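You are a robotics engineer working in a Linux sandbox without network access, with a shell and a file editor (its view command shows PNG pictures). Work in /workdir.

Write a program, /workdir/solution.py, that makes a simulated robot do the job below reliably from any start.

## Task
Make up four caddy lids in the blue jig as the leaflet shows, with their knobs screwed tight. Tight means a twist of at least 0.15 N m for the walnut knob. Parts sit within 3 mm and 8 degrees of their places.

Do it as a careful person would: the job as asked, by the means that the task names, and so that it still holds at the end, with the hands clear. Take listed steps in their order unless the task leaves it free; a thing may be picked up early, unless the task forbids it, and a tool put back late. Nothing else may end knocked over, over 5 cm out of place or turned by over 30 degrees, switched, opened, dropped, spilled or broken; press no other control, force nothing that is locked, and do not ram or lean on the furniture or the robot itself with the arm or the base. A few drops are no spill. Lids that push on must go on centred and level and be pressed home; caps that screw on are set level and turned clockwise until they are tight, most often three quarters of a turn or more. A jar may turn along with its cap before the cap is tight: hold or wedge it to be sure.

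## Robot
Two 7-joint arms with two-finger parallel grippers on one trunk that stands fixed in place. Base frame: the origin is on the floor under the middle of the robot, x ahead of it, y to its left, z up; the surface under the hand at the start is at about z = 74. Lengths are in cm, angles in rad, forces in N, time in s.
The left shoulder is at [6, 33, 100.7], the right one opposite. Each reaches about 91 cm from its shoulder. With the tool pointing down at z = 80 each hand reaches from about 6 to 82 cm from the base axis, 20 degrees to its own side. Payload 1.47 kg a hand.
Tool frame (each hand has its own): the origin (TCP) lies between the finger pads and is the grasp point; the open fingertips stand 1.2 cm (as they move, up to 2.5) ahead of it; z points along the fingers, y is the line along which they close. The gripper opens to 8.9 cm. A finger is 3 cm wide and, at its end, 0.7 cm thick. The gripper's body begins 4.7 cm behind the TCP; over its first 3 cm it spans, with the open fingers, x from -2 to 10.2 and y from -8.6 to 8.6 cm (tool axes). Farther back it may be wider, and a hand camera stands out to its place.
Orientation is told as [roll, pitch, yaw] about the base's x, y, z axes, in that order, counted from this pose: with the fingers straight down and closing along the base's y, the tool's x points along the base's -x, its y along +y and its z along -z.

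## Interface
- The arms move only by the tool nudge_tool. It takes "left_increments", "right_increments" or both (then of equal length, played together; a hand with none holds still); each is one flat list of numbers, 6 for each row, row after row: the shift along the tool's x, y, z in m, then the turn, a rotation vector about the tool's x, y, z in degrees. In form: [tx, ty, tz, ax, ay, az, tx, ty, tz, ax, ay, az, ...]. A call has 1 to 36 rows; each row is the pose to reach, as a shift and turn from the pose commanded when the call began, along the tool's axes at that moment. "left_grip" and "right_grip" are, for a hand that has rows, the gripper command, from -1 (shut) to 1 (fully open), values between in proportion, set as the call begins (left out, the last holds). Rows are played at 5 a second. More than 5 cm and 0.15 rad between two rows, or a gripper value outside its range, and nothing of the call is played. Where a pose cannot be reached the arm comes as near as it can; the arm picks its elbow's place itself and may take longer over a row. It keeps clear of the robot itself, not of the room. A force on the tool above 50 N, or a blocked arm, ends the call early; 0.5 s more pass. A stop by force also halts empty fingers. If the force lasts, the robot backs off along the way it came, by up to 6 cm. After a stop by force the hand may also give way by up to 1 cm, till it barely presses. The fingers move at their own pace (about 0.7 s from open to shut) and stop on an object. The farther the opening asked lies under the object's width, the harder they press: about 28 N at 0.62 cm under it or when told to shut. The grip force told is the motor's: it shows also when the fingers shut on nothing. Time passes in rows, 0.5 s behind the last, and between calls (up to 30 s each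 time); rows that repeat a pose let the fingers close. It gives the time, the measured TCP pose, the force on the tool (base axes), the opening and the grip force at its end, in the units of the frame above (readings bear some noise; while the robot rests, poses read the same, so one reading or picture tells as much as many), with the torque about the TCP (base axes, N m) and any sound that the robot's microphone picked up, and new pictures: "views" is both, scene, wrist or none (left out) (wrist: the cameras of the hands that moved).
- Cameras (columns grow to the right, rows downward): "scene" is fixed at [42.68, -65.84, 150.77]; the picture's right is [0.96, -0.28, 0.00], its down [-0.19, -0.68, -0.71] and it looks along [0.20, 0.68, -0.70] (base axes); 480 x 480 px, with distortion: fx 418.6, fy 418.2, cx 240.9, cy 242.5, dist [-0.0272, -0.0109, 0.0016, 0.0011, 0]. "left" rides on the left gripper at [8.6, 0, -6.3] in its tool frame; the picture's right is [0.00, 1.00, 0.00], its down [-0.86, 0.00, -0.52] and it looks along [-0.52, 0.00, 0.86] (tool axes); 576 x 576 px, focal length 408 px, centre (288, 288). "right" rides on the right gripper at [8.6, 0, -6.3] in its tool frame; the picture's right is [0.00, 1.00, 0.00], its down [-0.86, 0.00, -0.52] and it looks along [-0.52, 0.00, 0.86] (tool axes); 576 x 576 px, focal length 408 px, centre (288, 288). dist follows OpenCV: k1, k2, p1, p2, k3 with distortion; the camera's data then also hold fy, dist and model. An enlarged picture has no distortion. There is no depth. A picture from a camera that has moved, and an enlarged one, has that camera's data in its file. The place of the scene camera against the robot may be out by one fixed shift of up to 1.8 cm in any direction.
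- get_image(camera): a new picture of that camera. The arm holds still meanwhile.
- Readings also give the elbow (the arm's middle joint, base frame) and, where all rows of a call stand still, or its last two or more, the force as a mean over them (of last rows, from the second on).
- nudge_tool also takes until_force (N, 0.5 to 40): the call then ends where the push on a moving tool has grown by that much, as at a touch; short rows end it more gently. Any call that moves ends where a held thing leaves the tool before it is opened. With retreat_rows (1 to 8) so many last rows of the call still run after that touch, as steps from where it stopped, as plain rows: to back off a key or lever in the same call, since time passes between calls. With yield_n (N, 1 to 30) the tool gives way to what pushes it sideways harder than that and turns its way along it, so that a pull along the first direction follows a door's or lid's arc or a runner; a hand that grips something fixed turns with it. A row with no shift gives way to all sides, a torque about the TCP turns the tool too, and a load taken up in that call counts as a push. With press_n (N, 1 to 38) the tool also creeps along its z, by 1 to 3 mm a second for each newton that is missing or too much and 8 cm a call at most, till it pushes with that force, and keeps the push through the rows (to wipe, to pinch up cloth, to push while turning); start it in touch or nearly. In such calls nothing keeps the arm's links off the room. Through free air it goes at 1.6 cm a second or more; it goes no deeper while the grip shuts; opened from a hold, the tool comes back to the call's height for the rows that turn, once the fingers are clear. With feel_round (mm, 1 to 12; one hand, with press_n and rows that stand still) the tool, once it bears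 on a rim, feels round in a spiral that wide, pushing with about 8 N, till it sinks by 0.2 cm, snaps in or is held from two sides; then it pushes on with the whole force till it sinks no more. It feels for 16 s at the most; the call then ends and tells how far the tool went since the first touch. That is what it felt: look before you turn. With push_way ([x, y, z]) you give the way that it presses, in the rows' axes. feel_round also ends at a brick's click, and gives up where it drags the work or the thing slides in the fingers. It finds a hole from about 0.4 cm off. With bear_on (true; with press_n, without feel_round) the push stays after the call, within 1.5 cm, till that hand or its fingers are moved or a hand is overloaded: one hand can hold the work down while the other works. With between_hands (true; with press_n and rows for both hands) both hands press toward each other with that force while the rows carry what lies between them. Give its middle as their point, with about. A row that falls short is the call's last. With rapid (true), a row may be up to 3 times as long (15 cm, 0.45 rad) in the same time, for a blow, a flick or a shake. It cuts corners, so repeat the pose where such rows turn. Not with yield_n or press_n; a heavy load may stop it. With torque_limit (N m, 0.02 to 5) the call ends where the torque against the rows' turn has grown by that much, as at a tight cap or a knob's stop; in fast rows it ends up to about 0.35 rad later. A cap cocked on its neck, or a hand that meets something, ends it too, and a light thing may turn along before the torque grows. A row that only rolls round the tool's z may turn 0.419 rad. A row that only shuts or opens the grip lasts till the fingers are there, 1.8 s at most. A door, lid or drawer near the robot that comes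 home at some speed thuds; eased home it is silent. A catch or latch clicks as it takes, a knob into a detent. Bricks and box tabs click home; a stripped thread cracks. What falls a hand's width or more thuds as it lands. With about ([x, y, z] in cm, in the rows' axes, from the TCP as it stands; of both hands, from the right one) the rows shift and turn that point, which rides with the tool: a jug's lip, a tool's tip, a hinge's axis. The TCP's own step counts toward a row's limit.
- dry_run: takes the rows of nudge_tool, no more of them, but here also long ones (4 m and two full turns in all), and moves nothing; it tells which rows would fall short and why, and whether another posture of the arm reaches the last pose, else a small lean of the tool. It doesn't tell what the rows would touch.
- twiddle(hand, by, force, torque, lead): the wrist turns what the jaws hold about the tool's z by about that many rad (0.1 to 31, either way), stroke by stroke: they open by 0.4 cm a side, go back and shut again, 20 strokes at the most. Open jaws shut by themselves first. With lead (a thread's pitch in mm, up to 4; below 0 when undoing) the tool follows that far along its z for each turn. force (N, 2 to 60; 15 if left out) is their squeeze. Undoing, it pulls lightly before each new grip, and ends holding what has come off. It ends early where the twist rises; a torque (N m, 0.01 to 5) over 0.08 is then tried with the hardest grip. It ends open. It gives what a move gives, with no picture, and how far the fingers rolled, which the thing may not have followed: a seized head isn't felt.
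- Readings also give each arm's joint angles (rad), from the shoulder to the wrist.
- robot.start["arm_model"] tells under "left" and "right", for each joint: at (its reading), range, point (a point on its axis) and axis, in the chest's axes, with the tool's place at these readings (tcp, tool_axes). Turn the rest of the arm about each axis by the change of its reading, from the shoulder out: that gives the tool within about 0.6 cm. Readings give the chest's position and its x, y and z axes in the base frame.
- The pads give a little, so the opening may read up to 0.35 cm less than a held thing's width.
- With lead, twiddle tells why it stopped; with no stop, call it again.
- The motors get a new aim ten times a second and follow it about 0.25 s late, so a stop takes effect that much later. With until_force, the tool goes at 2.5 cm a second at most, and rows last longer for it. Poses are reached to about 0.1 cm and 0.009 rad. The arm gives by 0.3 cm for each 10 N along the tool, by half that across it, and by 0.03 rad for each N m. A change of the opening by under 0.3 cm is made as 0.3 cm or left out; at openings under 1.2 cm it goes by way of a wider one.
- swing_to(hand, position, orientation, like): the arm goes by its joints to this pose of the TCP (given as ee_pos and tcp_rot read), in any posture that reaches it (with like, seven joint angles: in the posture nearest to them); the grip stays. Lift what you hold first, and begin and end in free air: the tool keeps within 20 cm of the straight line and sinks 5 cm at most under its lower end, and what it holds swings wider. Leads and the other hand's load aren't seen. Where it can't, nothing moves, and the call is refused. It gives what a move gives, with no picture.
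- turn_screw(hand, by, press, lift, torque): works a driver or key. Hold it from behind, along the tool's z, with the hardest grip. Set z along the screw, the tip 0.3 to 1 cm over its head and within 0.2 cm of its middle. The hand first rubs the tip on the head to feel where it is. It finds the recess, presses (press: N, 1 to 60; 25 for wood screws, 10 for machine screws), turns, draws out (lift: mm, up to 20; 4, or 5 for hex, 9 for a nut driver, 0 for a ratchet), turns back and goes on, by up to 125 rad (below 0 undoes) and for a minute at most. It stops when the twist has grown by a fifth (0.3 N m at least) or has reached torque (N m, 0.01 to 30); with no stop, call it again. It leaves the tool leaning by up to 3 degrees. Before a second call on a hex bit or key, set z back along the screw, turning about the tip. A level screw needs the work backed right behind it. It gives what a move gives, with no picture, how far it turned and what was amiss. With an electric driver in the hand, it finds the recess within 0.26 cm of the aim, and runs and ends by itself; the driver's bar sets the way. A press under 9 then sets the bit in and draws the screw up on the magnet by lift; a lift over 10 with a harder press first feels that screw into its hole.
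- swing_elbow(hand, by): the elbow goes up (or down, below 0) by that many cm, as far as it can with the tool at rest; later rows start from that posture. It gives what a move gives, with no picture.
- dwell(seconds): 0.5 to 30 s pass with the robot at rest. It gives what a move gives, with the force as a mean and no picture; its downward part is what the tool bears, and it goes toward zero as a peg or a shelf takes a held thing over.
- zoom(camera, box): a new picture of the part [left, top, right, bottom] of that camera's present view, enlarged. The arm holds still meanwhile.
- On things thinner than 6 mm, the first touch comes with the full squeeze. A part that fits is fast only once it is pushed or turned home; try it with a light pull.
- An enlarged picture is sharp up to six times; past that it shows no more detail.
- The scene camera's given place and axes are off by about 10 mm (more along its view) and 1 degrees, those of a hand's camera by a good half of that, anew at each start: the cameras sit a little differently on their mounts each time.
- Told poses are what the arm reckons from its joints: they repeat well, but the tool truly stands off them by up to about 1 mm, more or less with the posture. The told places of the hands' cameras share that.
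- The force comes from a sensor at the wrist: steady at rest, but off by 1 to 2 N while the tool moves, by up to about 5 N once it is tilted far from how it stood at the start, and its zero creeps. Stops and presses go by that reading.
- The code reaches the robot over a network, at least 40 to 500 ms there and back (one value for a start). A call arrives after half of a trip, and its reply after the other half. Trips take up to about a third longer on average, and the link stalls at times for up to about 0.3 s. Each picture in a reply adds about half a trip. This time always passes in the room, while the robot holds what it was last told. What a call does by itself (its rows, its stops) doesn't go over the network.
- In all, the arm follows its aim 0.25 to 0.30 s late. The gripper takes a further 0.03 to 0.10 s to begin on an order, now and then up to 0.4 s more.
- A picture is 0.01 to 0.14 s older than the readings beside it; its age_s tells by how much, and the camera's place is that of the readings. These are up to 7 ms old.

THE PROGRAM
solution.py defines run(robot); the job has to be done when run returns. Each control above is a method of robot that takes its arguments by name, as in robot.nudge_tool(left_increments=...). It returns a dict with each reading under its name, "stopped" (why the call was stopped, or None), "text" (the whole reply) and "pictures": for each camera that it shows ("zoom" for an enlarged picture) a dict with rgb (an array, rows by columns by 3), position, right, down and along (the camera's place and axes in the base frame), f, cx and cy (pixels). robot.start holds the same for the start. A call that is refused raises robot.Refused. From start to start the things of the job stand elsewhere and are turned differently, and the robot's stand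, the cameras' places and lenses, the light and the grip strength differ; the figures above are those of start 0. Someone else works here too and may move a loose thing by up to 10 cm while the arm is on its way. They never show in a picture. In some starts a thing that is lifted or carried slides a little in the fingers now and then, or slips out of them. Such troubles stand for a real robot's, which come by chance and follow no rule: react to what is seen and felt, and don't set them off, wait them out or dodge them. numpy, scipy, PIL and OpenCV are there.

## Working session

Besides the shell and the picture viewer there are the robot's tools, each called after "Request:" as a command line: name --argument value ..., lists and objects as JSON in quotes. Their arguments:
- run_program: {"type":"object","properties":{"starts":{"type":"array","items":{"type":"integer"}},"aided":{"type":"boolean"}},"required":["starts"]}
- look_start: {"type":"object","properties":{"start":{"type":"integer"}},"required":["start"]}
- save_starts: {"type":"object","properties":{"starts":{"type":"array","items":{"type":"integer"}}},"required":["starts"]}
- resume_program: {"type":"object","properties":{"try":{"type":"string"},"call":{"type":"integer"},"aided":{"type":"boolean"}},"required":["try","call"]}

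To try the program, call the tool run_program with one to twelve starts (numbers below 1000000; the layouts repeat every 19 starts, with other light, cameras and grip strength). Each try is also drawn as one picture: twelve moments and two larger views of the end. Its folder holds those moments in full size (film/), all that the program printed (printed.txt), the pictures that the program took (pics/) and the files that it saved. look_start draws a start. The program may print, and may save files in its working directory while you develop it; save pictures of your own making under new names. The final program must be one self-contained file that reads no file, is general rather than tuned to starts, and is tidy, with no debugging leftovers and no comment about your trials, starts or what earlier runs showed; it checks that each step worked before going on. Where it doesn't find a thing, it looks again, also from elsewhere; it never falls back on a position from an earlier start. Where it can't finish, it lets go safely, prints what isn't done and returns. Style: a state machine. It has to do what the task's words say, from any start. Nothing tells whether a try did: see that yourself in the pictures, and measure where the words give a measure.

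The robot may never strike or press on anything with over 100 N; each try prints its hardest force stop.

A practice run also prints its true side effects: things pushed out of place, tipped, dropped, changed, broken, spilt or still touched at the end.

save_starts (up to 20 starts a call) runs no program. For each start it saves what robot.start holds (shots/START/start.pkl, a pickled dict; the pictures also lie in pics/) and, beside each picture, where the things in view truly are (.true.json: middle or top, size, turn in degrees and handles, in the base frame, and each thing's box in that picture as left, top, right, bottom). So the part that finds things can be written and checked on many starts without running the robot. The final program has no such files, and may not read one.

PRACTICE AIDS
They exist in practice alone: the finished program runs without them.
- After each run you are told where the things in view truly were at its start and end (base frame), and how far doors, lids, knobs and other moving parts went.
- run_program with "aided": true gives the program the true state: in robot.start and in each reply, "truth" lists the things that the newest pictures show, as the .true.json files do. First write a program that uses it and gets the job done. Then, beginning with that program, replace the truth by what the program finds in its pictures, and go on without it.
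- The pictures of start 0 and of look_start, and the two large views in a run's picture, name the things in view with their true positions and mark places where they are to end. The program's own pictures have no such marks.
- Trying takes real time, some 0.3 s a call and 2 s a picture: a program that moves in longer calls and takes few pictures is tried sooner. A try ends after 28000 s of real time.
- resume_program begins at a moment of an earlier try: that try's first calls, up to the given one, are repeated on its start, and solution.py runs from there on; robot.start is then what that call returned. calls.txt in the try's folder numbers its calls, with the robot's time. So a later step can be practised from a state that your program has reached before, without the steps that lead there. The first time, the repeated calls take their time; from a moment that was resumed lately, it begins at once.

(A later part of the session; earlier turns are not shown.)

```bash
cd /workdir && cat src/30_view.py src/35_find.py
```

```text
# ---------------------------------------------------------------- pictures

class Grid:
    """Cells on a level plane in front of the robot; rows run along x and columns along y."""

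    def __init__(self, cell):
        self.cell = cell
        self.corner = np.array([12.0, -85.0])
        self.x, self.y = np.meshgrid(np.arange(12, 115, cell), np.arange(-85, 85, cell), indexing="ij")

    def points(self, z):
        return np.dstack([self.x, self.y, np.full_like(self.x, z)])

    def place(self, index):
        return self.corner + np.asarray(index) * self.cell

    def read(self, image, points):
        index = np.rint((points[..., :2] - self.corner) / self.cell).astype(int)
        return image[np.clip(index[..., 0], 0, image.shape[0] - 1), np.clip(index[..., 1], 0, image.shape[1] - 1)]

    def round(self, point, radius):
        return np.hypot(self.x - point[0], self.y - point[1]) < radius

    def disc(self, radius, hole=0.0):
        steps = np.arange(-round(radius / self.cell), round(radius / self.cell) + 1) * self.cell
        distance = np.hypot(*np.meshgrid(steps, steps))
        return ((distance <= radius) & (distance >= hole)).astype(np.uint8)


GRID = Grid(0.3)


class View:
    """A picture with its camera. mount corrects the camera's told place; bench is the table's colour."""
    DIRECTIONS = 8

    def __init__(self, picture, mount=np.zeros(6), bench=None):
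        self.rgb = picture["rgb"].astype(np.float32)
        self.focal = picture["f"]
        self.centre = np.array([picture["cx"], picture["cy"]]) - 0.5
        self.told = Pose(picture["position"], np.column_stack([picture[k] for k in ("right", "down", "along")]))
        self.camera = self.told.nudged(mount)
        self.bench = bench
        self.clear = np.zeros(self.rgb.shape[:2], np.uint8)
        self.clear[3:-3, 3:-3] = 1
        self.strengths = {}

    def project(self, points, camera=None):
        local = (camera or self.camera).inverse() @ points
        return local[..., :2] / np.maximum(local[..., 2:], 0.5) * self.focal + self.centre

    def index(self, pixels):
        pixels = np.clip(np.rint(pixels), 0, np.array(self.clear.shape[::-1]) - 1).astype(int)
        return pixels[..., 1], pixels[..., 0]

    def shows(self, points):
        return self.clear[self.index(self.project(points))] > 0

    def commands(self, points):
        """Whether the camera looks down on the points steeply enough to make out parts there."""
        offset = self.camera.pos - points
        return np.linalg.norm(offset[..., :2], axis=-1) < 1.7 * offset[..., 2]

    def pixels_per_cm(self, point):
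        return self.focal / max((self.camera.inverse() @ point)[2], 1.0)

    def outline(self, points):
        """A mask of the convex hull of these points."""
        hull = cv2.convexHull(np.rint(np.clip(self.project(points), -5000, 5000)).astype(np.int32))
        return cv2.fillConvexPoly(np.zeros_like(self.clear), hull, 1)

    def blank(self, points):
        """Leaves out of all searches what lies behind the hull of these points."""
        self.clear[self.outline(points) > 0] = 0
        self.strengths.clear()

    def from_above(self, image, z):
        """The image laid out on GRID at height z, and which cells the picture shows."""
        pixels = self.project(GRID.points(z))
        return image[self.index(pixels)], self.clear[self.index(pixels)] > 0

    @cached_property
    def ground(self):
        """For each pixel, the point at the table's height that it looks at."""
        rows, columns = np.indices(self.clear.shape)
        rays = np.dstack([(np.dstack([columns, rows]) - self.centre) / self.focal, np.ones_like(rows)])
        rays = rays @ self.camera.rot.T
        return self.camera.pos + rays * (TABLE - self.camera.pos[2]) / np.minimum(rays[..., 2:], -0.05)

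    @cached_property
    def smooth(self):
        return cv2.GaussianBlur(self.rgb, (0, 0), 0.9)

    @cached_property
    def tones(self):
        """Redness, blueness and lightness of each pixel, as logarithms."""
        red, green, blue = cv2.split(np.log(cv2.GaussianBlur(self.rgb, (0, 0), 1.3) + 8))
        return np.dstack([red - green, blue - green, green])

    @cached_property
    def colours(self):
        """Masks of the colours of the things, told apart by how they differ from the table."""
        red, blue, light = cv2.split(self.tones - self.bench)
        table = (np.abs(red) < 0.045) & (np.abs(blue) < 0.06) & (light > -1.3)
        if table.mean() > 0.05:
            light = light - np.median(light[table])
        return {"table": table,
                "core": (light < -0.3) & (blue > 0.035) & (np.abs(red - 0.07) < 0.065) & (blue - red < 0.13),
                "seal": (light > 0.2) & (np.abs(red - 0.06) < 0.08) & (np.abs(blue - 0.06) < 0.08),
                "top": (red > 0.12) & (blue < 0.1 * np.minimum(light, 0) - 0.16) & (red + blue < 0.08),
                "knob": (red > 0.11) & (blue > 0.19 * light + 0.04) & (light < -0.2)}

    def colour_share(self, kind, pose):
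        """How much of the outline of a part at this pose has its colour; NaN if the picture cannot tell."""
        corners = pose @ kind.shape.corners
        if not (self.shows(corners).all() and self.commands(pose.pos)):
            return np.nan
        return self.colours[kind.name][self.outline(corners) > 0].mean()

    def strength(self, slack):
        """For each direction, how plain an edge across it lies within slack pixels: 0 to 1."""
        if slack not in self.strengths:
            if slack == 0:
                log = np.log(self.smooth + 12)
                gx, gy = (cv2.Sobel(log, cv2.CV_32F, *order) / 8 for order in ((1, 0), (0, 1)))
                xx, xy, yy = (gx * gx).mean(2), (gx * gy).mean(2), (gy * gy).mean(2)
                angles = np.arange(self.DIRECTIONS, dtype=np.float32) * np.pi / self.DIRECTIONS
                rates = np.array([np.sqrt(np.abs(c * c * xx + 2 * c * s * xy + s * s * yy))
                                  for c, s in zip(np.cos(angles), np.sin(angles))])
                excess = np.maximum(rates - np.roll(rates, self.DIRECTIONS // 2, axis=0) - 0.005, 0)
                self.strengths[0] = excess / (excess + 0.04) * self.clear
            else:
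                disc = cv2.getStructuringElement(cv2.MORPH_ELLIPSE, (2 * slack + 1,) * 2)
                self.strengths[slack] = np.array([cv2.dilate(layer, disc) for layer in self.strength(0)])
        return self.strengths[slack]

    def model_edges(self, shape, pose):
        """The shape's edge points in its own frame, their pixels, and the edges' normals in the picture."""
        points, directions = shape.edges(pose.inverse() @ self.camera.pos)
        pixels = self.project(pose @ points)
        along = unit(self.project(pose @ (points + 0.05 * directions)) - pixels)
        return points, pixels, along[:, ::-1] * (-1, 1)

    def search(self, shape, poses, shifts, slack):
        """The pose, among all poses with all shifts, whose edges the picture bears out best."""
        strength = self.strength(int(np.clip(round(slack * self.pixels_per_cm(poses[0].pos)), 1, 6)))
        best, best_score = poses[0], -1.0
        for pose in poses:
            points, _, normals = self.model_edges(shape, pose)
            layers = np.rint(np.arctan2(normals[:, 1], normals[:, 0]) / np.pi * self.DIRECTIONS).astype(int)
            rows, columns = self.index(self.project((pose @ points)[None] + shifts[:, None]))
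            scores = strength[layers % self.DIRECTIONS, rows, columns].sum(1)
            scores = scores / (0.7 * self.clear[rows, columns].sum(1) + 0.3 * len(points))
            if scores.max() > best_score:
                best, best_score = pose.shifted(shifts[scores.argmax()]), scores.max()
        return best

    def find_edges(self, shape, pose, reach):
        """The picture's edges within reach pixels of the shape's, and how many were looked for."""
        points, pixels, normals = self.model_edges(shape, pose)
        seen = self.clear[self.index(pixels)] > 0
        points, pixels, normals = points[seen], pixels[seen], normals[seen]
        if not seen.any():
            return points, pixels, normals, 0
        steps = np.arange(-reach - 1, reach + 1.1, 0.5)
        profiles = 0
        for aside in (-1.5, 0, 1.5):
            line = (pixels + aside * normals[:, ::-1] * (-1, 1))[:, None] + steps[:, None] * normals[:, None]
            profiles = profiles + cv2.remap(self.smooth, line.astype(np.float32), None, cv2.INTER_CUBIC) / 3
        slopes = np.gradient(profiles, 0.5, axis=1)
        slopes = slopes[..., 0] if shape.signed else np.sqrt((slopes ** 2).mean(2))
        contrast = slopes / (profiles.mean(2) + 12)
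        peaks = (slopes[:, 1:-1] >= slopes[:, :-2]) & (slopes[:, 1:-1] > slopes[:, 2:])
        merit = peaks * (slopes if shape.signed else np.sqrt(np.abs(contrast)))[:, 1:-1]
        at = (merit * np.exp(-0.5 * (steps[1:-1] / reach) ** 2)).argmax(1) + 1
        each = np.arange(len(at))
        before, peak, after = (slopes[each, at + k] for k in (-1, 0, 1))
        offsets = steps[at] + 0.25 * np.clip((after - before) / (2 * peak - before - after + 1e-6), -1, 1)
        found = peaks[each, at - 1] & (contrast[each, at] > 0.025) & (peak > 1.2)
        return points[found], (pixels + offsets[:, None] * normals)[found], normals[found], len(points)


def fit(views, shape, pose, spread, reaches=None):
    """Draws the pose to the pictures' edges; spread is how far each of its six numbers may stray.

    Returns the pose and the share of the shape's edges that the pictures bear out.
    """
    step, stiffness = np.zeros(6), 1 / np.square(spread)
    for reach in reaches or (max(4, 0.2 * views[0].pixels_per_cm(pose.pos)), 3.5, 2.5, 2):
        edges = [view.find_edges(shape, pose.nudged(step), reach) for view in views]

        def misses(trial):
            moved = pose.nudged(trial)
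            return np.concatenate([((view.project(moved @ points) - pixels) * normals).sum(1)
                                   for view, (points, pixels, normals, _) in zip(views, edges)])

        if len(misses(step)) < 12:
            return pose, 0.0
        for _ in range(4):
            miss = misses(step)
            slope = np.column_stack([misses(step + d) - miss for d in np.eye(6) * 1e-4]) / 1e-4
            weighted = slope.T / (1 + (miss / (0.3 * reach)) ** 2)
            step = step - np.linalg.solve(weighted @ slope + np.diag(stiffness), weighted @ miss + stiffness * step)
    return pose.nudged(step), (np.abs(misses(step)) < 1.2).sum() / sum(sought for *_, sought in edges)


def lattice(reach, step, axes=np.eye(3)[:2]):
    """Shifts that fill a square or cube along the given axes."""
    steps = np.arange(-round(reach / step), round(reach / step) + 1) * step
    return np.array(list(product(steps, repeat=len(axes)))) @ axes


def find_jig(view, yaws):
    """A rough pose of the jig from the blue in one picture, and how well the blue matches: 0 to 1."""
    z = TABLE + JIG.FLOOR
    blue, seen = view.from_above(view.tones[..., 1] - view.tones[..., 0] > 0.33, z + JIG.DEPTH)
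    blue, other = (blue & seen).astype(np.float32), (~blue & seen).astype(np.float32)
    best = (None, 0.0)
    for yaw in yaws:
        pattern = JIG.pattern(yaw, GRID.cell)
        inside, outside = (np.float32(pattern == value) for value in (1, 0))
        match = (cv2.filter2D(blue - other, -1, inside / inside.sum(), borderType=cv2.BORDER_CONSTANT)
                 + cv2.filter2D(other - 2 * blue, -1, outside / outside.sum(), borderType=cv2.BORDER_CONSTANT)) / 2
        if match.max() > best[1]:
            place = GRID.place(np.unravel_index(match.argmax(), match.shape))
            best = (Pose.level([*place, z], yaw), match.max())
    return best


def sight_jig(view, rough):
    """The jig's pose in the camera's frame, found without trusting the camera's mount; None if it does not show."""
    tries = []
    for along in (0, 1.2, -1.2, 2.4, -2.4):
        view.camera = view.told.nudged(np.r_[0, 0, along, 0, 0, 0])
        tries.append((*find_jig(view, [rough.yaw]), view.camera))
    pose, match, view.camera = max(tries, key=lambda found: found[1])
    if match < 0.5 or apart(pose, rough) > 5:
        return None
    pose, _ = fit([view], JIG, pose, (2, 2, 2, 0.03, 0.03, 0.1), reaches=(12, 8, 5, 3, 2))
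    pose, support = fit([view], JIG, pose, (2, 2, 2, 0.1, 0.1, 0.1), reaches=(2, 2))
    return view.camera.inverse() @ pose if support > 0.7 else None


def calibrate(sightings, rough):
    """The camera's mount and the jig's pose that agree best with pairs of told camera and sighted jig."""
    def placed(x):
        return Pose.level([x[6], x[7], TABLE + JIG.FLOOR + x[8]], x[9])

    def misses(x):
        gaps = [placed(x).inverse() @ told.nudged(x[:6]) @ sighted for told, sighted in sightings]
        each = [np.r_[gap.pos, turn_vector(gap.rot)] / (0.05, 0.05, 0.05, 0.004, 0.004, 0.002) for gap in gaps]
        return np.concatenate(each + [x[:6] / (0.5, 0.5, 1, 0.01, 0.01, 0.01), [x[8] / 0.08]])

    best = least_squares(misses, np.r_[np.zeros(6), rough.pos[:2], 0, rough.yaw], loss="soft_l1", f_scale=2,
                         x_scale="jac").x
    return best[:6], placed(best)


def share(mask, kernel):
    """For each cell, how much of the kernel round it the mask fills."""
    return cv2.filter2D(np.float32(mask), -1, kernel / kernel.sum())


def peaks(match, least, spacing):
    """Yields the best cells of match in turn, spacing cm apart, down to the value least."""
    for _ in range(10):
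        index = np.unravel_index(match.argmax(), match.shape)
        if match[index] < least:
            return
        cv2.circle(match, (int(index[1]), int(index[0])), round(spacing / GRID.cell), 0, -1)
        yield index


def borne_out(views, shape, pose):
    """How well a pose accounts for the pictures: its edge points that show in them, less a toll for each sought."""
    edges = [view.find_edges(shape, pose, 1.5) for view in views]
    return np.mean([len(points) - 0.4 * sought for points, _, _, sought in edges])


def is_upturned(view, kind, pose):
    """Whether what passes for an upright part at this pose is rather one that lies upside down."""
    upturned = pose @ Pose(UP * kind.body, turn([np.pi, 0, 0]))
    upturned, _ = fit([view], kind.shape, upturned, (0.3, 0.3, 0.08, 0.004, 0.004, 0.05 if kind.square else 1e-4))
    return borne_out([view], kind.shape, upturned) > borne_out([view], kind.shape, pose) + 2


def pin_down(view, kind, rough, reach):
    """The pose of a level part that lies within reach of rough, at any turn, and the picture's support for it."""
    turns = np.radians(np.arange(0, 90, 6)) if kind.square else [0]
    spread = (0.5, 0.5, 0.08, 0.004, 0.004, 0.1 if kind.square else 1e-4)
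    poses = [Pose.level(rough, yaw) for yaw in turns]
    starts = [view.search(kind.shape, poses, lattice(within, 0.15), 0.12) for within in (0.3 * reach, reach)]
    return max((fit([view], kind.shape, start, spread) for start in starts), key=itemgetter(1))


def find_parts(view, kind, floor):
    """Poses of the parts of this kind that the picture shows standing at about the height floor."""
    z, half = floor + 0.7 * kind.body, kind.width / 2
    colour, seen = view.from_above(view.colours[kind.name], z)
    colour &= seen
    around = GRID.disc(1.5 * half + 1.6, 1.5 * half + 0.7)
    match = share(colour, GRID.disc(half + 0.3, 1.9)) / 0.7 - 2 * share(colour, GRID.disc(1.4)) if kind is SEAL \
        else share(colour, GRID.disc(0.9 * half))
    match -= 1.5 * share(colour, around)
    match[~view.commands(GRID.points(z))] = 0
    table = view.from_above(view.colours["table"], z)[0]
    alone = share(table | ~seen, around)
    if kind is SEAL:
        match[(share(table, GRID.disc(1.2)) > 0.5) != (floor == TABLE)] = 0
    found = []
    for index in peaks(match, 0.4, 1.6 * half):
        pose, support = pin_down(view, kind, [*GRID.place(index), floor], 0.9)
        if (view.shows(pose @ kind.shape.corners).mean() > 0.7 and support > (0.78 if alone[index] < 0.7 else 0.62)
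                and not (kind in (TOP, KNOB) and is_upturned(view, kind, pose))):
            found.append(pose)
    return found


def find_held(view, kind, expected):
    """The pose of a part between the fingers, which may have slid along them, and the support for it."""
    def merit(found):
        pose, support = found
        slide = expected.inverse() @ pose
        shown, usual = (len(view.model_edges(kind.shape, each)[0]) for each in (pose, expected))
        return support * min(1, shown / usual) - 0.12 * np.linalg.norm(slide.pos) - 0.5 * slide.tilt

    shifts, spin = lattice(1.0, 0.08, expected.rot.T[[0, 2]]), 0.02 if kind.square else 1e-4
    fits = [fit([view], kind.shape, expected, (0.2, 0.15, 0.04, 0.01, 0.01, spin))]
    for pitch in np.radians(np.arange(-20, 21, 4)):
        start = view.search(kind.shape, [expected.nudged([0, 0, 0, 0, pitch, 0])], shifts, 0.08)
        fits.append(fit([view], kind.shape, start, (0.3, 0.15, 0.3, 0.01, 0.1, spin)))
    slid = max(fits[1:], key=merit)
    return slid if merit(slid) > merit(fits[0]) + 0.06 else fits[0]


def find_seated(view, kind, expected, play):
    """The pose of a part in the jig, within about play of where it belongs, and the support for it."""
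    pose = view.search(kind.seated, [expected], lattice(play, 0.06), 0.08)
    spread = (0.3, 0.3, play / 3, play / 30, play / 30, 0.05 if kind.square else 1e-4)
    return fit([view], kind.seated, pose, spread)


def find_clues(views, evidence, kind):
    """Points at which the pictures agree on a patch of the kind's colour that nothing known accounts for."""
    half = kind.width / 2
    heights = TABLE + np.arange(0.5, 5.6) if len(views) > 1 else [TABLE + 1.3]
    matches = []
    for z in heights:
        match, count = 0, 0
        for view, speaks in zip(views, evidence):
            colour, seen = view.from_above(speaks > 0.5, z)
            seen &= view.commands(GRID.points(z))
            colour &= seen
            match = match + share(colour, GRID.disc(1.15 * half)) - share(colour, GRID.disc(2.2 * half, 1.5 * half))
            count = count + seen
        matches.append(match / np.maximum(count, 0.7 * len(views)))
    levels = np.argmax(matches, axis=0)
    return [np.r_[GRID.place(index), heights[levels[index]]]
            for index in peaks(np.max(matches, axis=0), 0.1 if kind is SEAL else 0.2, 1.5 * half)]


class Window:
    """The evidence of one picture round a point, against which silhouettes are tried at several shifts."""
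    PIXELS, HALF, PLAY = 5, 27, 16      # per cm; half the size of a silhouette; how far it may be shifted

    def __init__(self, view, evidence, point, shifts):
        self.view, self.origin, self.scale = view, view.project(point), self.PIXELS / view.pixels_per_cm(point)
        corner = self.HALF + self.PLAY - self.scale * self.origin
        self.evidence = cv2.warpAffine(cv2.GaussianBlur(evidence, (0, 0), 0.4 / self.scale),
                                       np.column_stack([self.scale * np.eye(2), corner]),
                                       (2 * (self.HALF + self.PLAY) + 1,) * 2)
        self.offsets = self.PLAY + np.clip(np.rint(self.place(point + shifts)).astype(int), -self.PLAY, self.PLAY)

    def place(self, points):
        return (self.view.project(points) - self.origin) * self.scale

    def scores(self, shape, pose):
        """For each shift, the evidence that the shape's silhouette covers, in square cm."""
        silhouette = np.zeros((2 * self.HALF + 1,) * 2, np.float32)
        solids = [(solid.rings.reshape(-1, 3), 1) for solid in shape.solids[:2]]
        for points, value in solids + [(rim, 0) for rim in shape.holes]:
            hull = cv2.convexHull(np.rint(16 * (self.place(pose @ points) + self.HALF)).astype(np.int32))
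            cv2.fillConvexPoly(silhouette, hull, value, shift=4)
        covered = cv2.matchTemplate(self.evidence, silhouette, cv2.TM_CCORR)
        return covered[self.offsets[:, 1], self.offsets[:, 0]] / self.PIXELS ** 2


def attitudes(kind):
    """Yields, for each way that the part's axis may point, its turns about that axis."""
    spins = np.radians(np.arange(0, 90, 15)) if kind.square else [0]
    for tilt in np.radians(np.arange(0, 91 if kind is SEAL else 181, 15)):
        for heading in np.linspace(0, 2 * np.pi, max(1, round(24 * np.sin(tilt))), endpoint=False):
            yield [turn(UP * heading) @ turn([0, tilt, 0]) @ turn(UP * (spin - heading * kind.square))
                   for spin in spins]


def match_silhouettes(views, evidence, kind, point):
    """Rough poses of a part near a point, one for each way that its axis may point, the likeliest first."""
    shifts = lattice(1.5, 0.25, np.eye(3))
    windows = [Window(view, speaks, point, shifts) for view, speaks in zip(views, evidence)]

    def placed(rot):
        pose = Pose(point - rot @ kind.middle, rot)
        scores = sum(window.scores(kind.shape, pose) for window in windows)
        scores[(pose @ kind.shape.corners)[:, 2].min() + shifts[:, 2] < TABLE - 0.6] = -np.inf
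        return -scores.max(), pose.shifted(shifts[scores.argmax()])

    best = [min(map(placed, rots), key=itemgetter(0)) for rots in attitudes(kind)]
    return [pose for _, pose in sorted(best, key=itemgetter(0))]


def find_astray(views, evidence, kind, point):
    """The pose of a part that lies in any attitude about a point, and how well it accounts for the pictures."""
    def fitted(rough):
        spread = (0.5, 0.5, 0.5, 0.2, 0.2, 0.2 if kind.square else 1e-4)
        pose, support = fit(views, kind.shape, rough, spread, reaches=(8, 6, 4, 3, 2))
        cover = np.mean([Window(view, speaks, pose @ kind.middle, np.zeros((1, 3))).scores(kind.shape, pose)
                         for view, speaks in zip(views, evidence)]) / kind.width ** 2
        return pose, cover + borne_out(views, kind.shape, pose) / 60, support

    for _ in range(3):
        poses = match_silhouettes(views, evidence, kind, point)
        shift = poses[0] @ kind.middle - point
        point = point + shift
        if np.abs(shift).max() < 0.8:
            break
    pose, merit, support = max(map(fitted, poses[:30]), key=itemgetter(1))
    lowest = (pose @ kind.shape.corners)[:, 2].min()
    return pose.shifted(UP * (TABLE - lowest) * (lowest < TABLE + 0.25)), merit * (support > 0.5)


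def find_rise(view, resting):
    """How far a top has been lifted from where it rested."""
    pose = view.search(TOP.shape, [resting.shifted(UP * 0.2)], lattice(0.35, 0.05, np.eye(3)), 0.05)
    pose, _ = fit([view], TOP.shape, pose, (0.3, 0.3, 0.3, 0.02, 0.02, 0.03))
    return pose.pos[2] - resting.pos[2]
```

```bash
cd /workdir && cat src/40_arm.py src/50_bench.py
```

```text
# ---------------------------------------------------------------- arms

OPEN = 8.9
SWING_LIMIT = np.radians(18)
LOOK = Pose([8.6, 0, -6.3], np.array([[0, 1, 0], [-0.856, 0, -0.517], [-0.517, 0, 0.856]]).T)
WRIST = np.array([(x, y, z) for x, z in ((-11.5, -22.5), (-7.6, -20)) for y in (-4, 0, 4)])


def fingertip(opening):
    """How far the fingertips stand ahead of the TCP."""
    return np.interp(opening, (0, 2.6, 4.4, 5.6, 7.0, OPEN), (2.46, 2.52, 2.4, 2.22, 1.92, 1.24))


def finger_points(opening, sections):
    """Points over both fingers, from sections of (half width, depth outward of the pad, way behind the tip)."""
    return np.array([(share * half, side * (opening / 2 + depth), fingertip(opening) - back)
                     for half, depth, back in sections for share in np.linspace(-1, 1, 5) for side in (1, -1)])


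def hand_points(opening):
    """Points over the fingers, and a little outside the gripper's body and the camera, that may meet something."""
    fingers = finger_points(opening, ((1.2, 0, 0), (1.2, 0.7, 0), (1.4, 0, 0.8), (1.4, 1.0, 0.8), (1.5, 0, 1.6),
                                      (1.5, 1.3, 1.6), (1.5, 1.7, 2.6), (1.5, 2.0, 3.5), (1.7, 3.1, 5.1),
                                      (2, 4.2, 6.8)))
    ribs = ((2.4, 3, -4.4), (-2.4, 3, -4.4), (-5.7, 2, -7.7), (-5.7, 2, -12.8), (-4.4, 3, -19), (0, 5.8, -17),
            (6.5, 2, -4.4), (8.5, 2, -4.4), (10.6, 2, -4.4), (10.6, 2, -9), (4, 4, -30), (-4, 4, -30))
    return np.concatenate([fingers, [(x, side * half, z) for x, half, z in ribs for side in (-1, 0, 1)]])


def grasp(kind, part, yaw, pitch):
    """The tool's pose at which the pads bear on the middle of a level part in the usual way."""
    hand, grip = Pose.tool((0, 0, 0), yaw, pitch), kind.grips[0]
    pad = hand @ np.array([(x, 0, fingertip(kind.width) - back)
                           for x in np.linspace(-1.2, 1.2, 13) for back in np.arange(0, 3, 0.1)])
    rise = max(kind.tip_height, TABLE + 0.1 - part.pos[2]) - pad[:, 2].min()
    bearing = pad[np.abs(pad[:, 2] + rise - grip.frame.pos[2]) < grip.halves[1]]
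    return hand.shifted(part.pos + [*-bearing[:, :2].mean(0), rise])


class Arm:
    """One arm with its hand camera. It keeps track of the commanded pose, from which all rows count."""

    def __init__(self, robot, side):
        self.robot, self.side = robot, side
        self.sign = 1 if side == "left" else -1
        self.model = robot.start["arm_model"][side]
        joints = np.array(self.model["point"]) + robot.start["chest position"]
        self.shoulder = joints[1]
        self.span = np.linalg.norm(joints[3] - joints[1]) + np.linalg.norm(joints[4] - joints[3])
        self.reply = robot.start
        self.aim = self.pose
        wrist = self.pose.inverse() @ joints[4]
        self.wrist_back, self.wrist_aside = -wrist[2], np.linalg.norm(wrist[:2])
        self.mount, self.bench, self.jig = np.zeros(6), None, None

    def read(self, name):
        return np.array(self.reply[f"{self.side}_{name}"])

    @property
    def pose(self):
        return Pose(self.read("ee_pos"),
                    Rotation.from_euler("xyz", self.read("tcp_rot")).as_matrix() @ turn([0, np.pi, 0]))

    @property
    def opening(self):
        return float(self.read("width"))

    def bearing(self, pos):
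        return np.arctan2(*(pos - self.shoulder)[1::-1])

    def swing(self, pose):
        """How far the wrist is wound from its stop, at which the camera faces the shoulder: 0 to 2 pi."""
        return (self.sign * (pose.yaw - self.bearing(pose.pos))) % (2 * np.pi)

    def slack(self, pose):
        """How much of the arm's length is left over at this pose."""
        shoulder = pose.inverse() @ self.shoulder
        return self.span - np.hypot(np.linalg.norm(shoulder[:2]) - self.wrist_aside, shoulder[2] + self.wrist_back)

    def reaches(self, pose, slack=0.5):
        return self.slack(pose) > slack and abs(self.swing(pose) - np.pi) < np.pi - SWING_LIMIT

    def drawn_in(self, pose, slack=0.8):
        """The pose, brought as far toward the shoulder as it takes to reach it."""
        inward = unit((self.shoulder - pose.pos) * (1, 1, 0))
        for _ in range(200):
            if self.slack(pose) > slack:
                break
            pose = pose.shifted(0.25 * inward)
        return pose

    def path(self, start, goal, step):
        """Poses along a straight line; the hand turns the way that stays clear of the wrist's stop."""
        spin = wrap(goal.yaw - start.yaw)
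        if abs(spin) > 0.2 or apart(start, goal) > 5:
            wound = self.read("joint angles")[6] + np.pi if start is self.aim else np.pi
            wound += wrap(self.swing(start) - wound)
            spin = self.sign * (self.swing(goal) - wound) + self.bearing(goal.pos) - self.bearing(start.pos)
        lean = turn_vector((turn(UP * spin) @ start.rot).T @ goal.rot)
        count = int(np.ceil(max(1, np.linalg.norm(goal.pos - start.pos) / step,
                                np.hypot(spin, np.linalg.norm(lean)) / 0.13)))
        return [Pose(start.pos + (goal.pos - start.pos) * t, turn(UP * spin * t) @ start.rot @ turn(lean * t))
                for t in np.arange(1, count + 1) / count]

    def rows(self, poses):
        steps = [self.aim.inverse() @ pose for pose in poses]
        return {f"{self.side}_increments":
                [float(x) for step in steps for x in (*step.pos / 100, *np.degrees(turn_vector(step.rot)))]}

    def play(self, poses, opening=None, **options):
        """Plays the poses as rows. Returns why the arm stopped early, or None."""
        if opening is not None:
            options[f"{self.side}_grip"] = float(np.clip(2 * opening / OPEN - 1, -1, 1))
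        for first in range(0, len(poses), 36):
            rows = poses[first:first + 36]
            self.reply = self.robot.nudge_tool(**self.rows(rows), **options)
            miss = rows[-1].inverse() @ self.pose
            astray = np.linalg.norm(miss.pos) > 0.35 or miss.tilt > 0.03 or abs(miss.yaw) > 0.03
            if self.reply["stopped"] or astray:
                self.aim = self.pose
                return self.reply["stopped"] or "the arm fell short"
            self.aim = rows[-1].nudged(0.2 * np.r_[miss.pos, turn_vector(miss.rot)])
        return None

    def go(self, goal, step=4.0, **options):
        return self.play(self.path(self.aim, goal, step), **options)

    def can_play(self, poses):
        some = poses[::-1][::int(np.ceil(len(poses) / 36))][::-1]
        return "would fall short" not in self.robot.dry_run(**self.rows(some))["text"]

    def grip(self, opening):
        """Moves the fingers and waits until they rest."""
        for _ in range(3):
            before = self.opening
            self.play([self.aim] * 2, opening)
            if abs(self.opening - opening) < 0.2 or abs(self.opening - before) < 0.05 or self.pressing:
                break

    def feel_round(self, force):
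        """Presses the held part down and feels in a small spiral for its way in."""
        down = self.aim.rot.T @ -UP
        self.reply = self.robot.nudge_tool(**self.rows([self.aim] * 3), press_n=force, feel_round=4,
                                           push_way=down.tolist())
        self.aim = self.pose

    @property
    def pressing(self):
        """Whether the fingers press on something."""
        return float(self.read("grip_force")) > 8 and self.opening > 0.3

    def easy_posture(self, pose):
        """Joint angles with the elbow up, roughly those of this pose."""
        offset = pose.pos + UP * self.wrist_back - self.shoulder
        out = np.linalg.norm(offset[:2]) - self.wrist_aside
        bend = np.arccos(np.clip(np.hypot(out, offset[2]) / self.span, 0, 1))
        shoulder, elbow = np.arctan2(out, offset[2]) - bend - 0.25, 2 * bend + 0.4
        return [float(q) for q in (-self.sign * self.bearing(pose.pos), shoulder, 0, elbow, 0,
                                   np.pi - shoulder - elbow, self.swing(pose) - np.pi)]

    def swing_to(self, goal):
        rot = Rotation.from_matrix(goal.rot @ turn([0, np.pi, 0])).as_euler("xyz")
        self.reply = self.robot.swing_to(hand=self.side, position=goal.pos.tolist(), orientation=rot.tolist(),
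                                         like=self.easy_posture(goal))
        self.aim = self.pose
        return self.reply["stopped"]

    def look(self):
        """A new picture, with the fingers blanked out."""
        view = View(self.robot.get_image(camera=self.side)["pictures"][self.side], self.mount, self.bench)
        sections = ((1.2, -0.05, -0.25), (1.2, 0.9, -0.25), (1.6, -0.05, 1), (1.6, 1.6, 1), (1.6, -0.05, 6), (2.2, 5, 5))
        fingers = finger_points(self.opening, sections)
        for side in (1, -1):
            view.blank(self.pose @ fingers[fingers[:, 1] * side > 0])
        return view


# ---------------------------------------------------------------- the table

STEEP = 4       # a gap above something counts so many times a gap beside it, as heights are known better


@dataclass(eq=False)
class Part:
    kind: Kind
    pose: Pose
    detail: float = 0.0     # pixels per cm of the picture that gave the pose
    astray: bool = False    # it does not stand level on the table or on the rails
    pocket: int = None      # for a knob that stands on a stud, that stud's pocket


def box(pose, half_x, half_y, top):
    return (*pose.pos[:2], pose.yaw, half_x, half_y, top)


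def part_boxes(kind, pose):
    """Upright boxes round the solids of a part."""
    rows = []
    for solid in kind.shape.solids:
        corners = Pose.level((0, 0, 0), -pose.yaw) @ (pose @ solid.rings.reshape(-1, 3))
        low, high = corners.min(0), corners.max(0)
        middle = Pose.level((0, 0, 0), pose.yaw) @ Pose((low + high) / 2)
        rows.append(box(middle, *(high - low)[:2] / 2, high[2]))
    return rows


def box_gaps(points, boxes):
    """Distances from each point to each box; boxes stand on the table."""
    x, y, yaw, half_x, half_y, top = np.transpose(boxes)
    dx, dy, cos, sin = points[:, :1] - x, points[:, 1:2] - y, np.cos(yaw), np.sin(yaw)
    beyond = np.array([np.abs(cos * dx + sin * dy) - half_x, np.abs(cos * dy - sin * dx) - half_y,
                       STEEP * (points[:, 2:] - top)])
    return np.linalg.norm(np.maximum(beyond, 0), axis=0)


def room(points, boxes):
    """How near the points come to the table or to a box."""
    return min(box_gaps(points, boxes).min(), STEEP * (points[:, 2].min() - TABLE))


def seat_of(jig, pocket, kind):
    return jig @ Pose(JIG.POCKETS[pocket] + UP * kind.seat)


def sits(kind, pose, seat):
    """Whether a part at this pose counts as lying at that seat."""
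    off = seat.inverse() @ pose
    if kind is KNOB:
        return apart(pose, seat) < 0.5 and abs(off.pos[2]) < 0.9 and off.tilt < 0.3
    return np.linalg.norm(off.pos) < 0.3 and off.tilt < 0.07 and abs(wrap(off.yaw, QUARTER)) < 0.1


def table_colour(views, jig):
    """The tones of the table, taken from a band round the jig."""
    local = np.abs(jig.inverse() @ GRID.points(TABLE))[..., :2]
    band = (local < np.add(JIG.PLATE, 8)).all(2) & (local > np.add(JIG.PLATE, 1.5)).any(2)
    laid_out = [view.from_above(view.tones, TABLE) for view in views]
    return np.median(np.concatenate([tones[band & seen] for tones, seen in laid_out]), axis=0)


class Bench:
    """What is known of the table: the loose parts, what the pockets hold, and what stands in the way."""

    def __init__(self, jig):
        self.jig = jig
        self.loose = []
        self.stacks = [0] * len(JIG.POCKETS)
        self.rails = []
        self.rail_yaw = None
        self.bare, self.low, self.surface = np.zeros((3, *GRID.x.shape), bool)
        self.from_leaflet = self.from_others = np.full(GRID.x.shape, np.inf)
        self.low |= GRID.round(jig.pos, np.hypot(*JIG.PLATE) + 1)

    @property
    def due(self):
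        """The kind of part that is to go in next, or None once all are in."""
        return (*KINDS, None)[min(self.stacks)]

    def open_pockets(self, kind):
        return [pocket for pocket, count in enumerate(self.stacks) if count == KINDS.index(kind)]

    def parts(self, kind):
        return [part for part in self.loose if part.kind is kind]

    def missing(self):
        """Whether a part that is due is neither in the jig nor known on the table."""
        return self.due is not None and len(self.parts(self.due)) < len(self.open_pockets(self.due))

    def seated(self, jig, but=None):
        """The kind and pose of the parts in the jig, save those of one pocket."""
        return [(kind, seat_of(jig, pocket, kind))
                for pocket, count in enumerate(self.stacks) if pocket != but for kind in KINDS[:count]]

    def standing(self, without=None):
        """The kind and pose of every part whose place is known, save one."""
        return [(part.kind, part.pose) for part in self.loose if part is not without] + self.seated(self.jig)

    # -------- pictures

    def hide_stacks(self, view, jig, but=None):
        for kind, pose in self.seated(jig, but):
            view.blank(pose @ (kind.shape.corners * 1.05))

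    def evidence(self, view):
        """For each pixel, how much it speaks for or against a part that is due and not yet known: -1 to 1."""
        alike, hidden = ~GRID.read(self.surface, view.ground), np.zeros_like(view.clear)
        for kind, pose in self.standing():
            outline = view.outline(pose @ (kind.shape.corners * 1.06 - UP * 0.05))
            hidden |= outline
            alike |= (outline > 0) & (kind is self.due)
        if self.due is SEAL:
            for patch in JIG.PALE_PATCHES:
                alike |= view.outline(self.jig @ patch) > 0
        return np.float32(np.where(view.colours[self.due.name], ~alike, 0.6 * hidden - 1) * view.clear)

    def note_table(self, view):
        """Adds the bare table that the picture shows. Whatever large thing hides the rest counts as tall."""
        table, seen = view.from_above(view.colours["table"], TABLE)
        self.bare |= cv2.morphologyEx(np.uint8(table & seen), cv2.MORPH_OPEN, GRID.disc(0.9)) > 0
        unknown = np.uint8(~(self.bare | self.low))
        tall = (cv2.morphologyEx(unknown, cv2.MORPH_OPEN, GRID.disc(4.5))
                | cv2.morphologyEx(unknown, cv2.MORPH_OPEN, np.ones_like(GRID.disc(4.2))))
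        self.surface = tall == 0
        tall &= np.maximum.accumulate(self.surface, axis=0)
        behind_jig = np.abs(GRID.y - self.jig.pos[1]) < 30
        self.from_leaflet, self.from_others = (cv2.distanceTransform(1 - tall * part, cv2.DIST_L2, 5) * GRID.cell
                                               for part in (behind_jig, ~behind_jig))

    def note_parts(self, view, kind):
        """Brings the list of loose parts up to date with the picture. Returns those that it shows."""
        shown = []
        for floor in (TABLE + RAILS, TABLE) if kind is SEAL else (TABLE,):
            for pose in find_parts(view, kind, floor):
                seen = Part(kind, pose, view.pixels_per_cm(pose.pos))
                part = next((part for part in self.parts(kind) if apart(pose, part.pose) < 0.8 * kind.width), seen)
                if part.astray or part in shown:
                    continue
                if part is seen:
                    self.loose.append(part)
                elif seen.detail > 0.8 * part.detail or apart(pose, part.pose) > 0.8:
                    part.pose, part.detail = pose, seen.detail
                shown.append(part)
        for part in self.parts(kind):
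            if part not in shown and not part.astray and view.colour_share(kind, part.pose) < 0.1:
                self.loose.remove(part)
        if kind is SEAL:
            self.note_rails()
        return shown

    def note_rails(self):
        """The seals lie in pairs on two rails, and closer together along a rail than across."""
        poses = [part.pose for part in self.parts(SEAL) if part.pose.pos[2] > TABLE + RAILS / 2 and not part.astray]
        if len(poses) >= 3 and self.rail_yaw is None:
            first, second = min(combinations(poses, 2), key=lambda pair: apart(*pair))
            self.rail_yaw = np.arctan2(*(second.pos - first.pos)[1::-1])
        for pose in poses:
            self.low |= GRID.round(pose.pos, 6)
        if self.rail_yaw is not None:
            self.rails = [rail for rail in self.rails if all(apart(rail, pose) > 3 for pose in poses)]
            self.rails += [Pose.level(pose.pos, self.rail_yaw) for pose in poses]

    def recount(self, views):
        """Strikes from the stacks those parts of whose colour none of the pictures shows anything."""
        for pocket in range(len(self.stacks)):
            for kind in KINDS[:self.stacks[pocket]][::-1]:
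                if not all(view.colour_share(kind, seat_of(self.jig, pocket, kind)) < 0.05 for view in views):
                    break
                self.stacks[pocket] -= 1

    # -------- room

    def tall_gap(self, points):
        """How near the points come to anything tall. The leaflet leans back; the rest counts as upright."""
        lean = 0.5 * np.maximum(points[..., 2:] - TABLE - 1.5, 0) * (1, 0, 0)
        return min(GRID.read(self.from_others, points).min(), GRID.read(self.from_leaflet, points - lean).min())

    def boxes(self, without=None):
        """Everything low that stands on the table, save one part."""
        floor = TABLE + JIG.FLOOR
        rows = [box(self.jig, *JIG.PLATE, floor + 0.2), box(self.jig, *JIG.BODY, floor + JIG.DEPTH)]
        for rail in self.rails:
            rows += [box(rail, 4.2, 1.6, TABLE + RAILS), box(rail, 4.2, 4.6, TABLE + 0.4)]
        return np.array(rows + [row for kind, pose in self.standing(without) for row in part_boxes(kind, pose)])

    def clear_height(self):
        """A height at which a part may be carried over everything low."""
        return max(self.boxes()[:, 5].max(), TABLE + CORE.height) + 1.1

    def free_spots(self, near, count=10):
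        """Some places on the bare table with room for a part and the fingers, as near to a point as may be."""
        solid = cv2.morphologyEx(np.uint8(self.bare), cv2.MORPH_CLOSE, GRID.disc(1.5))
        points = GRID.points(TABLE)[::6, ::6][cv2.erode(solid, GRID.disc(6))[::6, ::6] > 0]
        points = points[box_gaps(points, self.boxes()).min(1) > 6.5]
        spots = []
        while len(points) and len(spots) < count:
            spots.append(points[np.linalg.norm(points - near, axis=1).argmin()])
            points = points[np.linalg.norm(points - spots[-1], axis=1) > 6]
        return spots
```

```bash
cd /workdir && cat src/60_plan.py
```

```text
# ---------------------------------------------------------------- planning

PITCHES = np.radians([0, 6, -6, 10, -10, 15, -15, 22, -22, 30, -30, 38, 46, 52, 58])
FINGER_ROOM = 1.6       # how much wider than a part the fingers open to take it
LOOK_BACK = 8.0         # how far back along the fingers a part is looked at before it is taken
AWKWARD = 8.0           # the cost from which it may pay to set a part down nearer first
FIRST_TURN = 1.6        # the least turn that a knob is given before the fingers first let go


@dataclass
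class Plan:
    """Which arm takes which part, and the tool's poses to take it and to put it down."""
    cost: float
    arm: Arm
    part: Part
    take: Pose
    put: Pose
    width: float            # of what the fingers close on
    opening: float          # with which they come down
    pocket: int = None      # None where the part is put down on the table
    pitch: float = 0.0      # how the hand leans over the pocket


def in_hand(part, take):
    """A part's pose in the frame of the tool that takes it, with its y turned to the closing line."""
    held = take.inverse() @ part
    return held @ Pose.level((0, 0, 0), held.inverse().yaw)


class Planner:
    """Weighs the ways of taking a part and putting it down by reach, room and lean."""

    def __init__(self, bench, arms):
        self.bench, self.arms = bench, arms
        self.failed = []

    def crowding(self, pose, hand, boxes):
        """How hemmed in the hand is at a pose and on its way there; infinite if it does not fit."""
        gap = min(self.bench.tall_gap(pose.backed(back) @ hand) for back in (0, LOOK_BACK / 2, LOOK_BACK))
        low = room(pose @ np.concatenate([hand, WRIST]), boxes) if gap > 0.5 else 0
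        return 3 * max(0, 1.2 - low) + 2 * max(0, 2 - gap) if low > 0.3 else np.inf

    def strain(self, arm, pose):
        """How awkward a pose is for the arm; infinite if it cannot be taken."""
        if not (arm.reaches(pose, 0.6) and arm.reaches(pose.backed(LOOK_BACK), 0.3)):
            return np.inf
        out = np.linalg.norm((pose.backed(10).pos - arm.shoulder)[:2])
        misgivings = sum(other is arm and apart(tried, pose) < 2 and np.trace(tried.rot.T @ pose.rot) > 2.7
                         for other, tried in self.failed)
        askew = np.linalg.norm(pose.rot[:2, 2]) - pose.rot[:2, 2] @ unit((pose.pos - arm.shoulder)[:2])
        return (0.6 * max(0, 3 - arm.slack(pose)) + 0.1 * max(0, 35 - out) + 3 * misgivings ** 2 + 2 * askew ** 2
                + 3 * max(0, abs(arm.swing(pose) - np.pi) - 2.5) + 2 * max(0, -arm.sign * arm.bearing(pose.pos) - 0.7))

    def scope(self, arm, pose, axis, way):
        """How far the hand can turn about the plumb line through axis: anticlockwise for way 1."""
        hand, angle = hand_points(KNOB.width + FINGER_ROOM), 0.0
        while angle < 6:
            turned = pose.spun(way * (angle + 0.1), axis)
            if (arm.slack(turned) < 0.5 or abs(arm.swing(turned) - np.pi) > np.pi - SWING_LIMIT - 0.15
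                    or self.bench.tall_gap(turned @ hand) < 1):
                break
            angle += 0.1
        return angle

    # -------- straight into the jig

    def grasps(self, arm, kind, place, pitch, boxes, turning=False):
        """Usual tool poses for a level part, each with its cost. With turning there is room to start a thread."""
        hand, options = hand_points(kind.width + FINGER_ROOM), []
        for yaw in place.yaw + np.arange(0, 2 * np.pi - 0.01, QUARTER if kind.square else np.pi / 12):
            pose = grasp(kind, place, yaw, pitch)
            cost = self.strain(arm, pose)
            if cost < np.inf:
                cost += self.crowding(pose, hand, boxes)
            if turning and cost < np.inf:
                scope = self.scope(arm, pose, place.pos, -1)
                cost += 0.3 * max(0, 4 - scope) if scope >= FIRST_TURN else np.inf
            if cost < np.inf:
                options.append((cost, pose))
        return options

    def direct(self, parts):
        """The cheapest plan for each pair of a part and a pocket."""
        plans, kind = {}, self.bench.due
        boxes = {part: self.bench.boxes(part) for part in (*parts, None)}
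        for pitch, arm in product(PITCHES[np.abs(PITCHES) < np.radians(16 if kind is KNOB else 31)], self.arms):
            takes = [(*option, part) for part in parts
                     for option in self.grasps(arm, kind, part.pose, pitch, boxes[part])]
            puts = [(*option, pocket) for pocket in self.bench.open_pockets(kind) if takes for option in
                    self.grasps(arm, kind, seat_of(arm.jig, pocket, kind), pitch, boxes[None], turning=kind is KNOB)]
            for (first, take, part), (second, put, pocket) in product(takes, puts):
                cost = 7 * abs(pitch) + first + second + 0.15 * abs(wrap(take.yaw - put.yaw))
                if (part, pocket) not in plans or cost < plans[part, pocket].cost:
                    plans[part, pocket] = Plan(cost, arm, part, take, put, kind.width, kind.width + FINGER_ROOM,
                                               pocket, pitch)
        return plans

    def in_place(self, part):
        """The plan for screwing on a knob that stands on its stud."""
        place, boxes = Pose(part.pose.pos), self.bench.boxes(part)
        plans = [Plan(cost + 7 * abs(pitch), arm, part, pose, pose, KNOB.width, KNOB.width + FINGER_ROOM,
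                      part.pocket, pitch)
                 for pitch, arm in product(PITCHES[:7], self.arms)
                 for cost, pose in self.grasps(arm, KNOB, place, pitch, boxes, turning=True)]
        return min(plans, key=attrgetter("cost"), default=None)

    # -------- by way of the table

    def takes(self, part):
        """Yields cost, pose, width and opening of the ways in which a hand fits on a part as it lies."""
        boxes = self.bench.boxes(part)
        for grip, spare in product(part.kind.grips, (FINGER_ROOM, 0.8)):
            frame, tip = part.pose @ grip.frame, fingertip(grip.width)
            roll = np.arcsin(np.clip(frame.rot[2, 1], -1, 1))
            face = frame @ (lattice(1, 0.2, np.eye(3)[[0, 2]]) * (grip.halves[0], 0, grip.halves[1]) * 0.91)
            hand = np.concatenate([hand_points(grip.width + spare), finger_points(grip.width, ((1.2, 0, 0),))])
            for pitch, aside in product(PITCHES if abs(roll) < 0.75 else (), (0, 0.9, -0.9)):
                for depth in np.arange(1.2, -2.5, -0.15):
                    pose = Pose.tool(frame.pos, frame.yaw, pitch, roll).nudged([aside, 0, depth - tip, 0, 0, 0])
                    across, _, along = (pose.inverse() @ face).T
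                    area = 4 * np.prod(grip.halves) * np.mean((np.abs(across) < 1.2) & (along < tip))
                    if area < 0.3:
                        break
                    cost = self.crowding(pose, hand, boxes)
                    if cost < np.inf:
                        yield (cost + grip.cost + 2 * (FINGER_ROOM - spare) + 3 * abs(pitch) + 5 * abs(roll)
                               + abs(aside) + 4 * max(0, 1.2 - area), pose, grip.width, grip.width + spare)
                        break

    @staticmethod
    def rests(kind, held, opening):
        """Costs and tool poses, the best first, for letting a held part go over the origin so that it ends upright.

        A part that cannot be turned so far at once is laid on its side.
        """
        hand, options = hand_points(opening), []
        for pitch in np.radians(np.arange(-48, 61, 3)):
            tool = Pose.tool((0, 0, 0), 0, pitch)
            part = tool @ held
            under = (part @ kind.shape.corners)[:, 2].min()
            drop = max(0, under - (tool @ hand)[:, 2].min() + 0.1)
            options.append((kind.cost_of_tilt(part.tilt) + (3 if kind.square else 8) * drop + 2 * abs(pitch),
                            tool.shifted([*-(part @ kind.middle)[:2], drop - under])))
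        return sorted(options, key=itemgetter(0))

    def set_down(self, arm, kind, held, opening, start):
        """Cost and tool pose for putting a held part down at a free place that is handy for the arm.

        A part that is left on its side has its upper end toward the shoulder, for the next grip.
        """
        handy = arm.shoulder + 55 * unit((self.bench.jig.pos - arm.shoulder) * (1, 0.5, 0))
        hand, boxes, best = hand_points(opening), self.bench.boxes(), (np.inf, None)
        for (cost, rest), spot, yaw in product(self.rests(kind, held, opening), self.bench.free_spots(handy),
                                               start.yaw + np.arange(12) * np.pi / 6):
            if cost > best[0]:
                break
            put = Pose.level(spot, yaw) @ rest
            cost += self.strain(arm, put) + 0.04 * apart(put, start) + 0.3 * abs(wrap(yaw - start.yaw))
            if kind.cost_of_tilt((put @ held).tilt) > 10:
                axis = (put @ held).rot[:2, 2]
                cost += 3 * (np.linalg.norm(axis) - axis @ unit((arm.shoulder - spot)[:2]))
            if cost < best[0]:
                best = min(best, (cost + self.crowding(put, hand, boxes), put), key=itemgetter(0))
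        return best

    def relay(self, part):
        """The plan that brings a part, however it lies, to a free and handy place on the table."""
        options = []
        for cost, take, width, opening in self.takes(part):
            held = in_hand(part.pose, take)
            strain, arm = min(((self.strain(arm, take), arm) for arm in self.arms), key=itemgetter(0))
            if strain < np.inf:
                options.append((cost + strain + self.rests(part.kind, held, opening)[0][0],
                                Plan(cost + strain, arm, part, take, None, width, opening)))
        plans = []
        for _, plan in sorted(options, key=itemgetter(0))[:6]:
            cost, put = self.set_down(plan.arm, part.kind, in_hand(part.pose, plan.take), plan.opening, plan.take)
            if put is not None:
                plans.append(replace(plan, cost=plan.cost + cost, put=put))
        return min(plans, key=attrgetter("cost"), default=None)

    def next_plan(self, busy):
        """Shares the parts out among the pockets and picks the next move; parts that lie astray come first."""
        parts, pockets = self.bench.parts(self.bench.due), self.bench.open_pockets(self.bench.due)
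        for part in parts:
            plan = part.astray and (self.relay(part) if part.pocket is None else self.in_place(part))
            if plan:
                return plan
        parts = [part for part in parts if not part.astray]
        direct = self.direct(parts)
        costs = [[min(direct[part, pocket].cost, AWKWARD) if (part, pocket) in direct else AWKWARD
                  for pocket in pockets] for part in parts]
        pairs = [(parts[i], pockets[k]) for i, k in zip(*linear_sum_assignment(np.reshape(costs, (-1, len(pockets)))))]
        plans = [direct[pair] for pair in pairs if pair in direct]
        if all(plan.cost >= AWKWARD for plan in plans):
            relays = [self.relay(part) for part, _ in pairs]
            plans += [replace(plan, cost=plan.cost + 2) for plan in relays if plan]
        return min(plans, key=lambda plan: plan.cost + 2 * (plan.arm is not busy), default=None)

    # -------- ways

    def kept_clear(self, arm, pose):
        """The pose, brought as far toward the shoulder as it takes to reach it and to stay off tall things."""
        pose, hand = arm.drawn_in(pose), hand_points(OPEN)
        for _ in range(15):
            if self.bench.tall_gap(pose @ hand) > 2:
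                break
            pose = pose.shifted(unit((arm.shoulder - pose.pos) * (1, 1, 0)))
        return pose

    def route(self, arm, goal, height, step, opening):
        """Poses up to a height, across and down to the goal, drawn in as far as tall things and the reach ask."""
        hand, start = hand_points(opening), arm.aim
        over = [pose.at_height(max(pose.pos[2], height)) for pose in (start, goal)]
        routes = []
        for inward in (0, 5, 10, 16, 24):
            drawn = [pose.shifted(inward * unit((arm.shoulder - pose.pos) * (1, 1, 0))) for pose in over]
            stops = [start]
            for stop in (over[0], *drawn, over[1]):
                if np.linalg.norm(stop.pos - stops[-1].pos) > 0.5 and np.linalg.norm(stop.pos - goal.pos) > 0.5:
                    stops.append(stop)
            poses = [pose for a, b in zip(stops, stops[1:] + [goal]) for pose in arm.path(a, b, step)]
            margins = np.array([min(self.bench.tall_gap(pose @ hand), 5 * arm.slack(pose)) for pose in poses])
            routes.append((np.square(np.maximum(2 - margins, 0)).sum() + 0.1 * inward, poses))
        return min(routes, key=itemgetter(0))[1]
```

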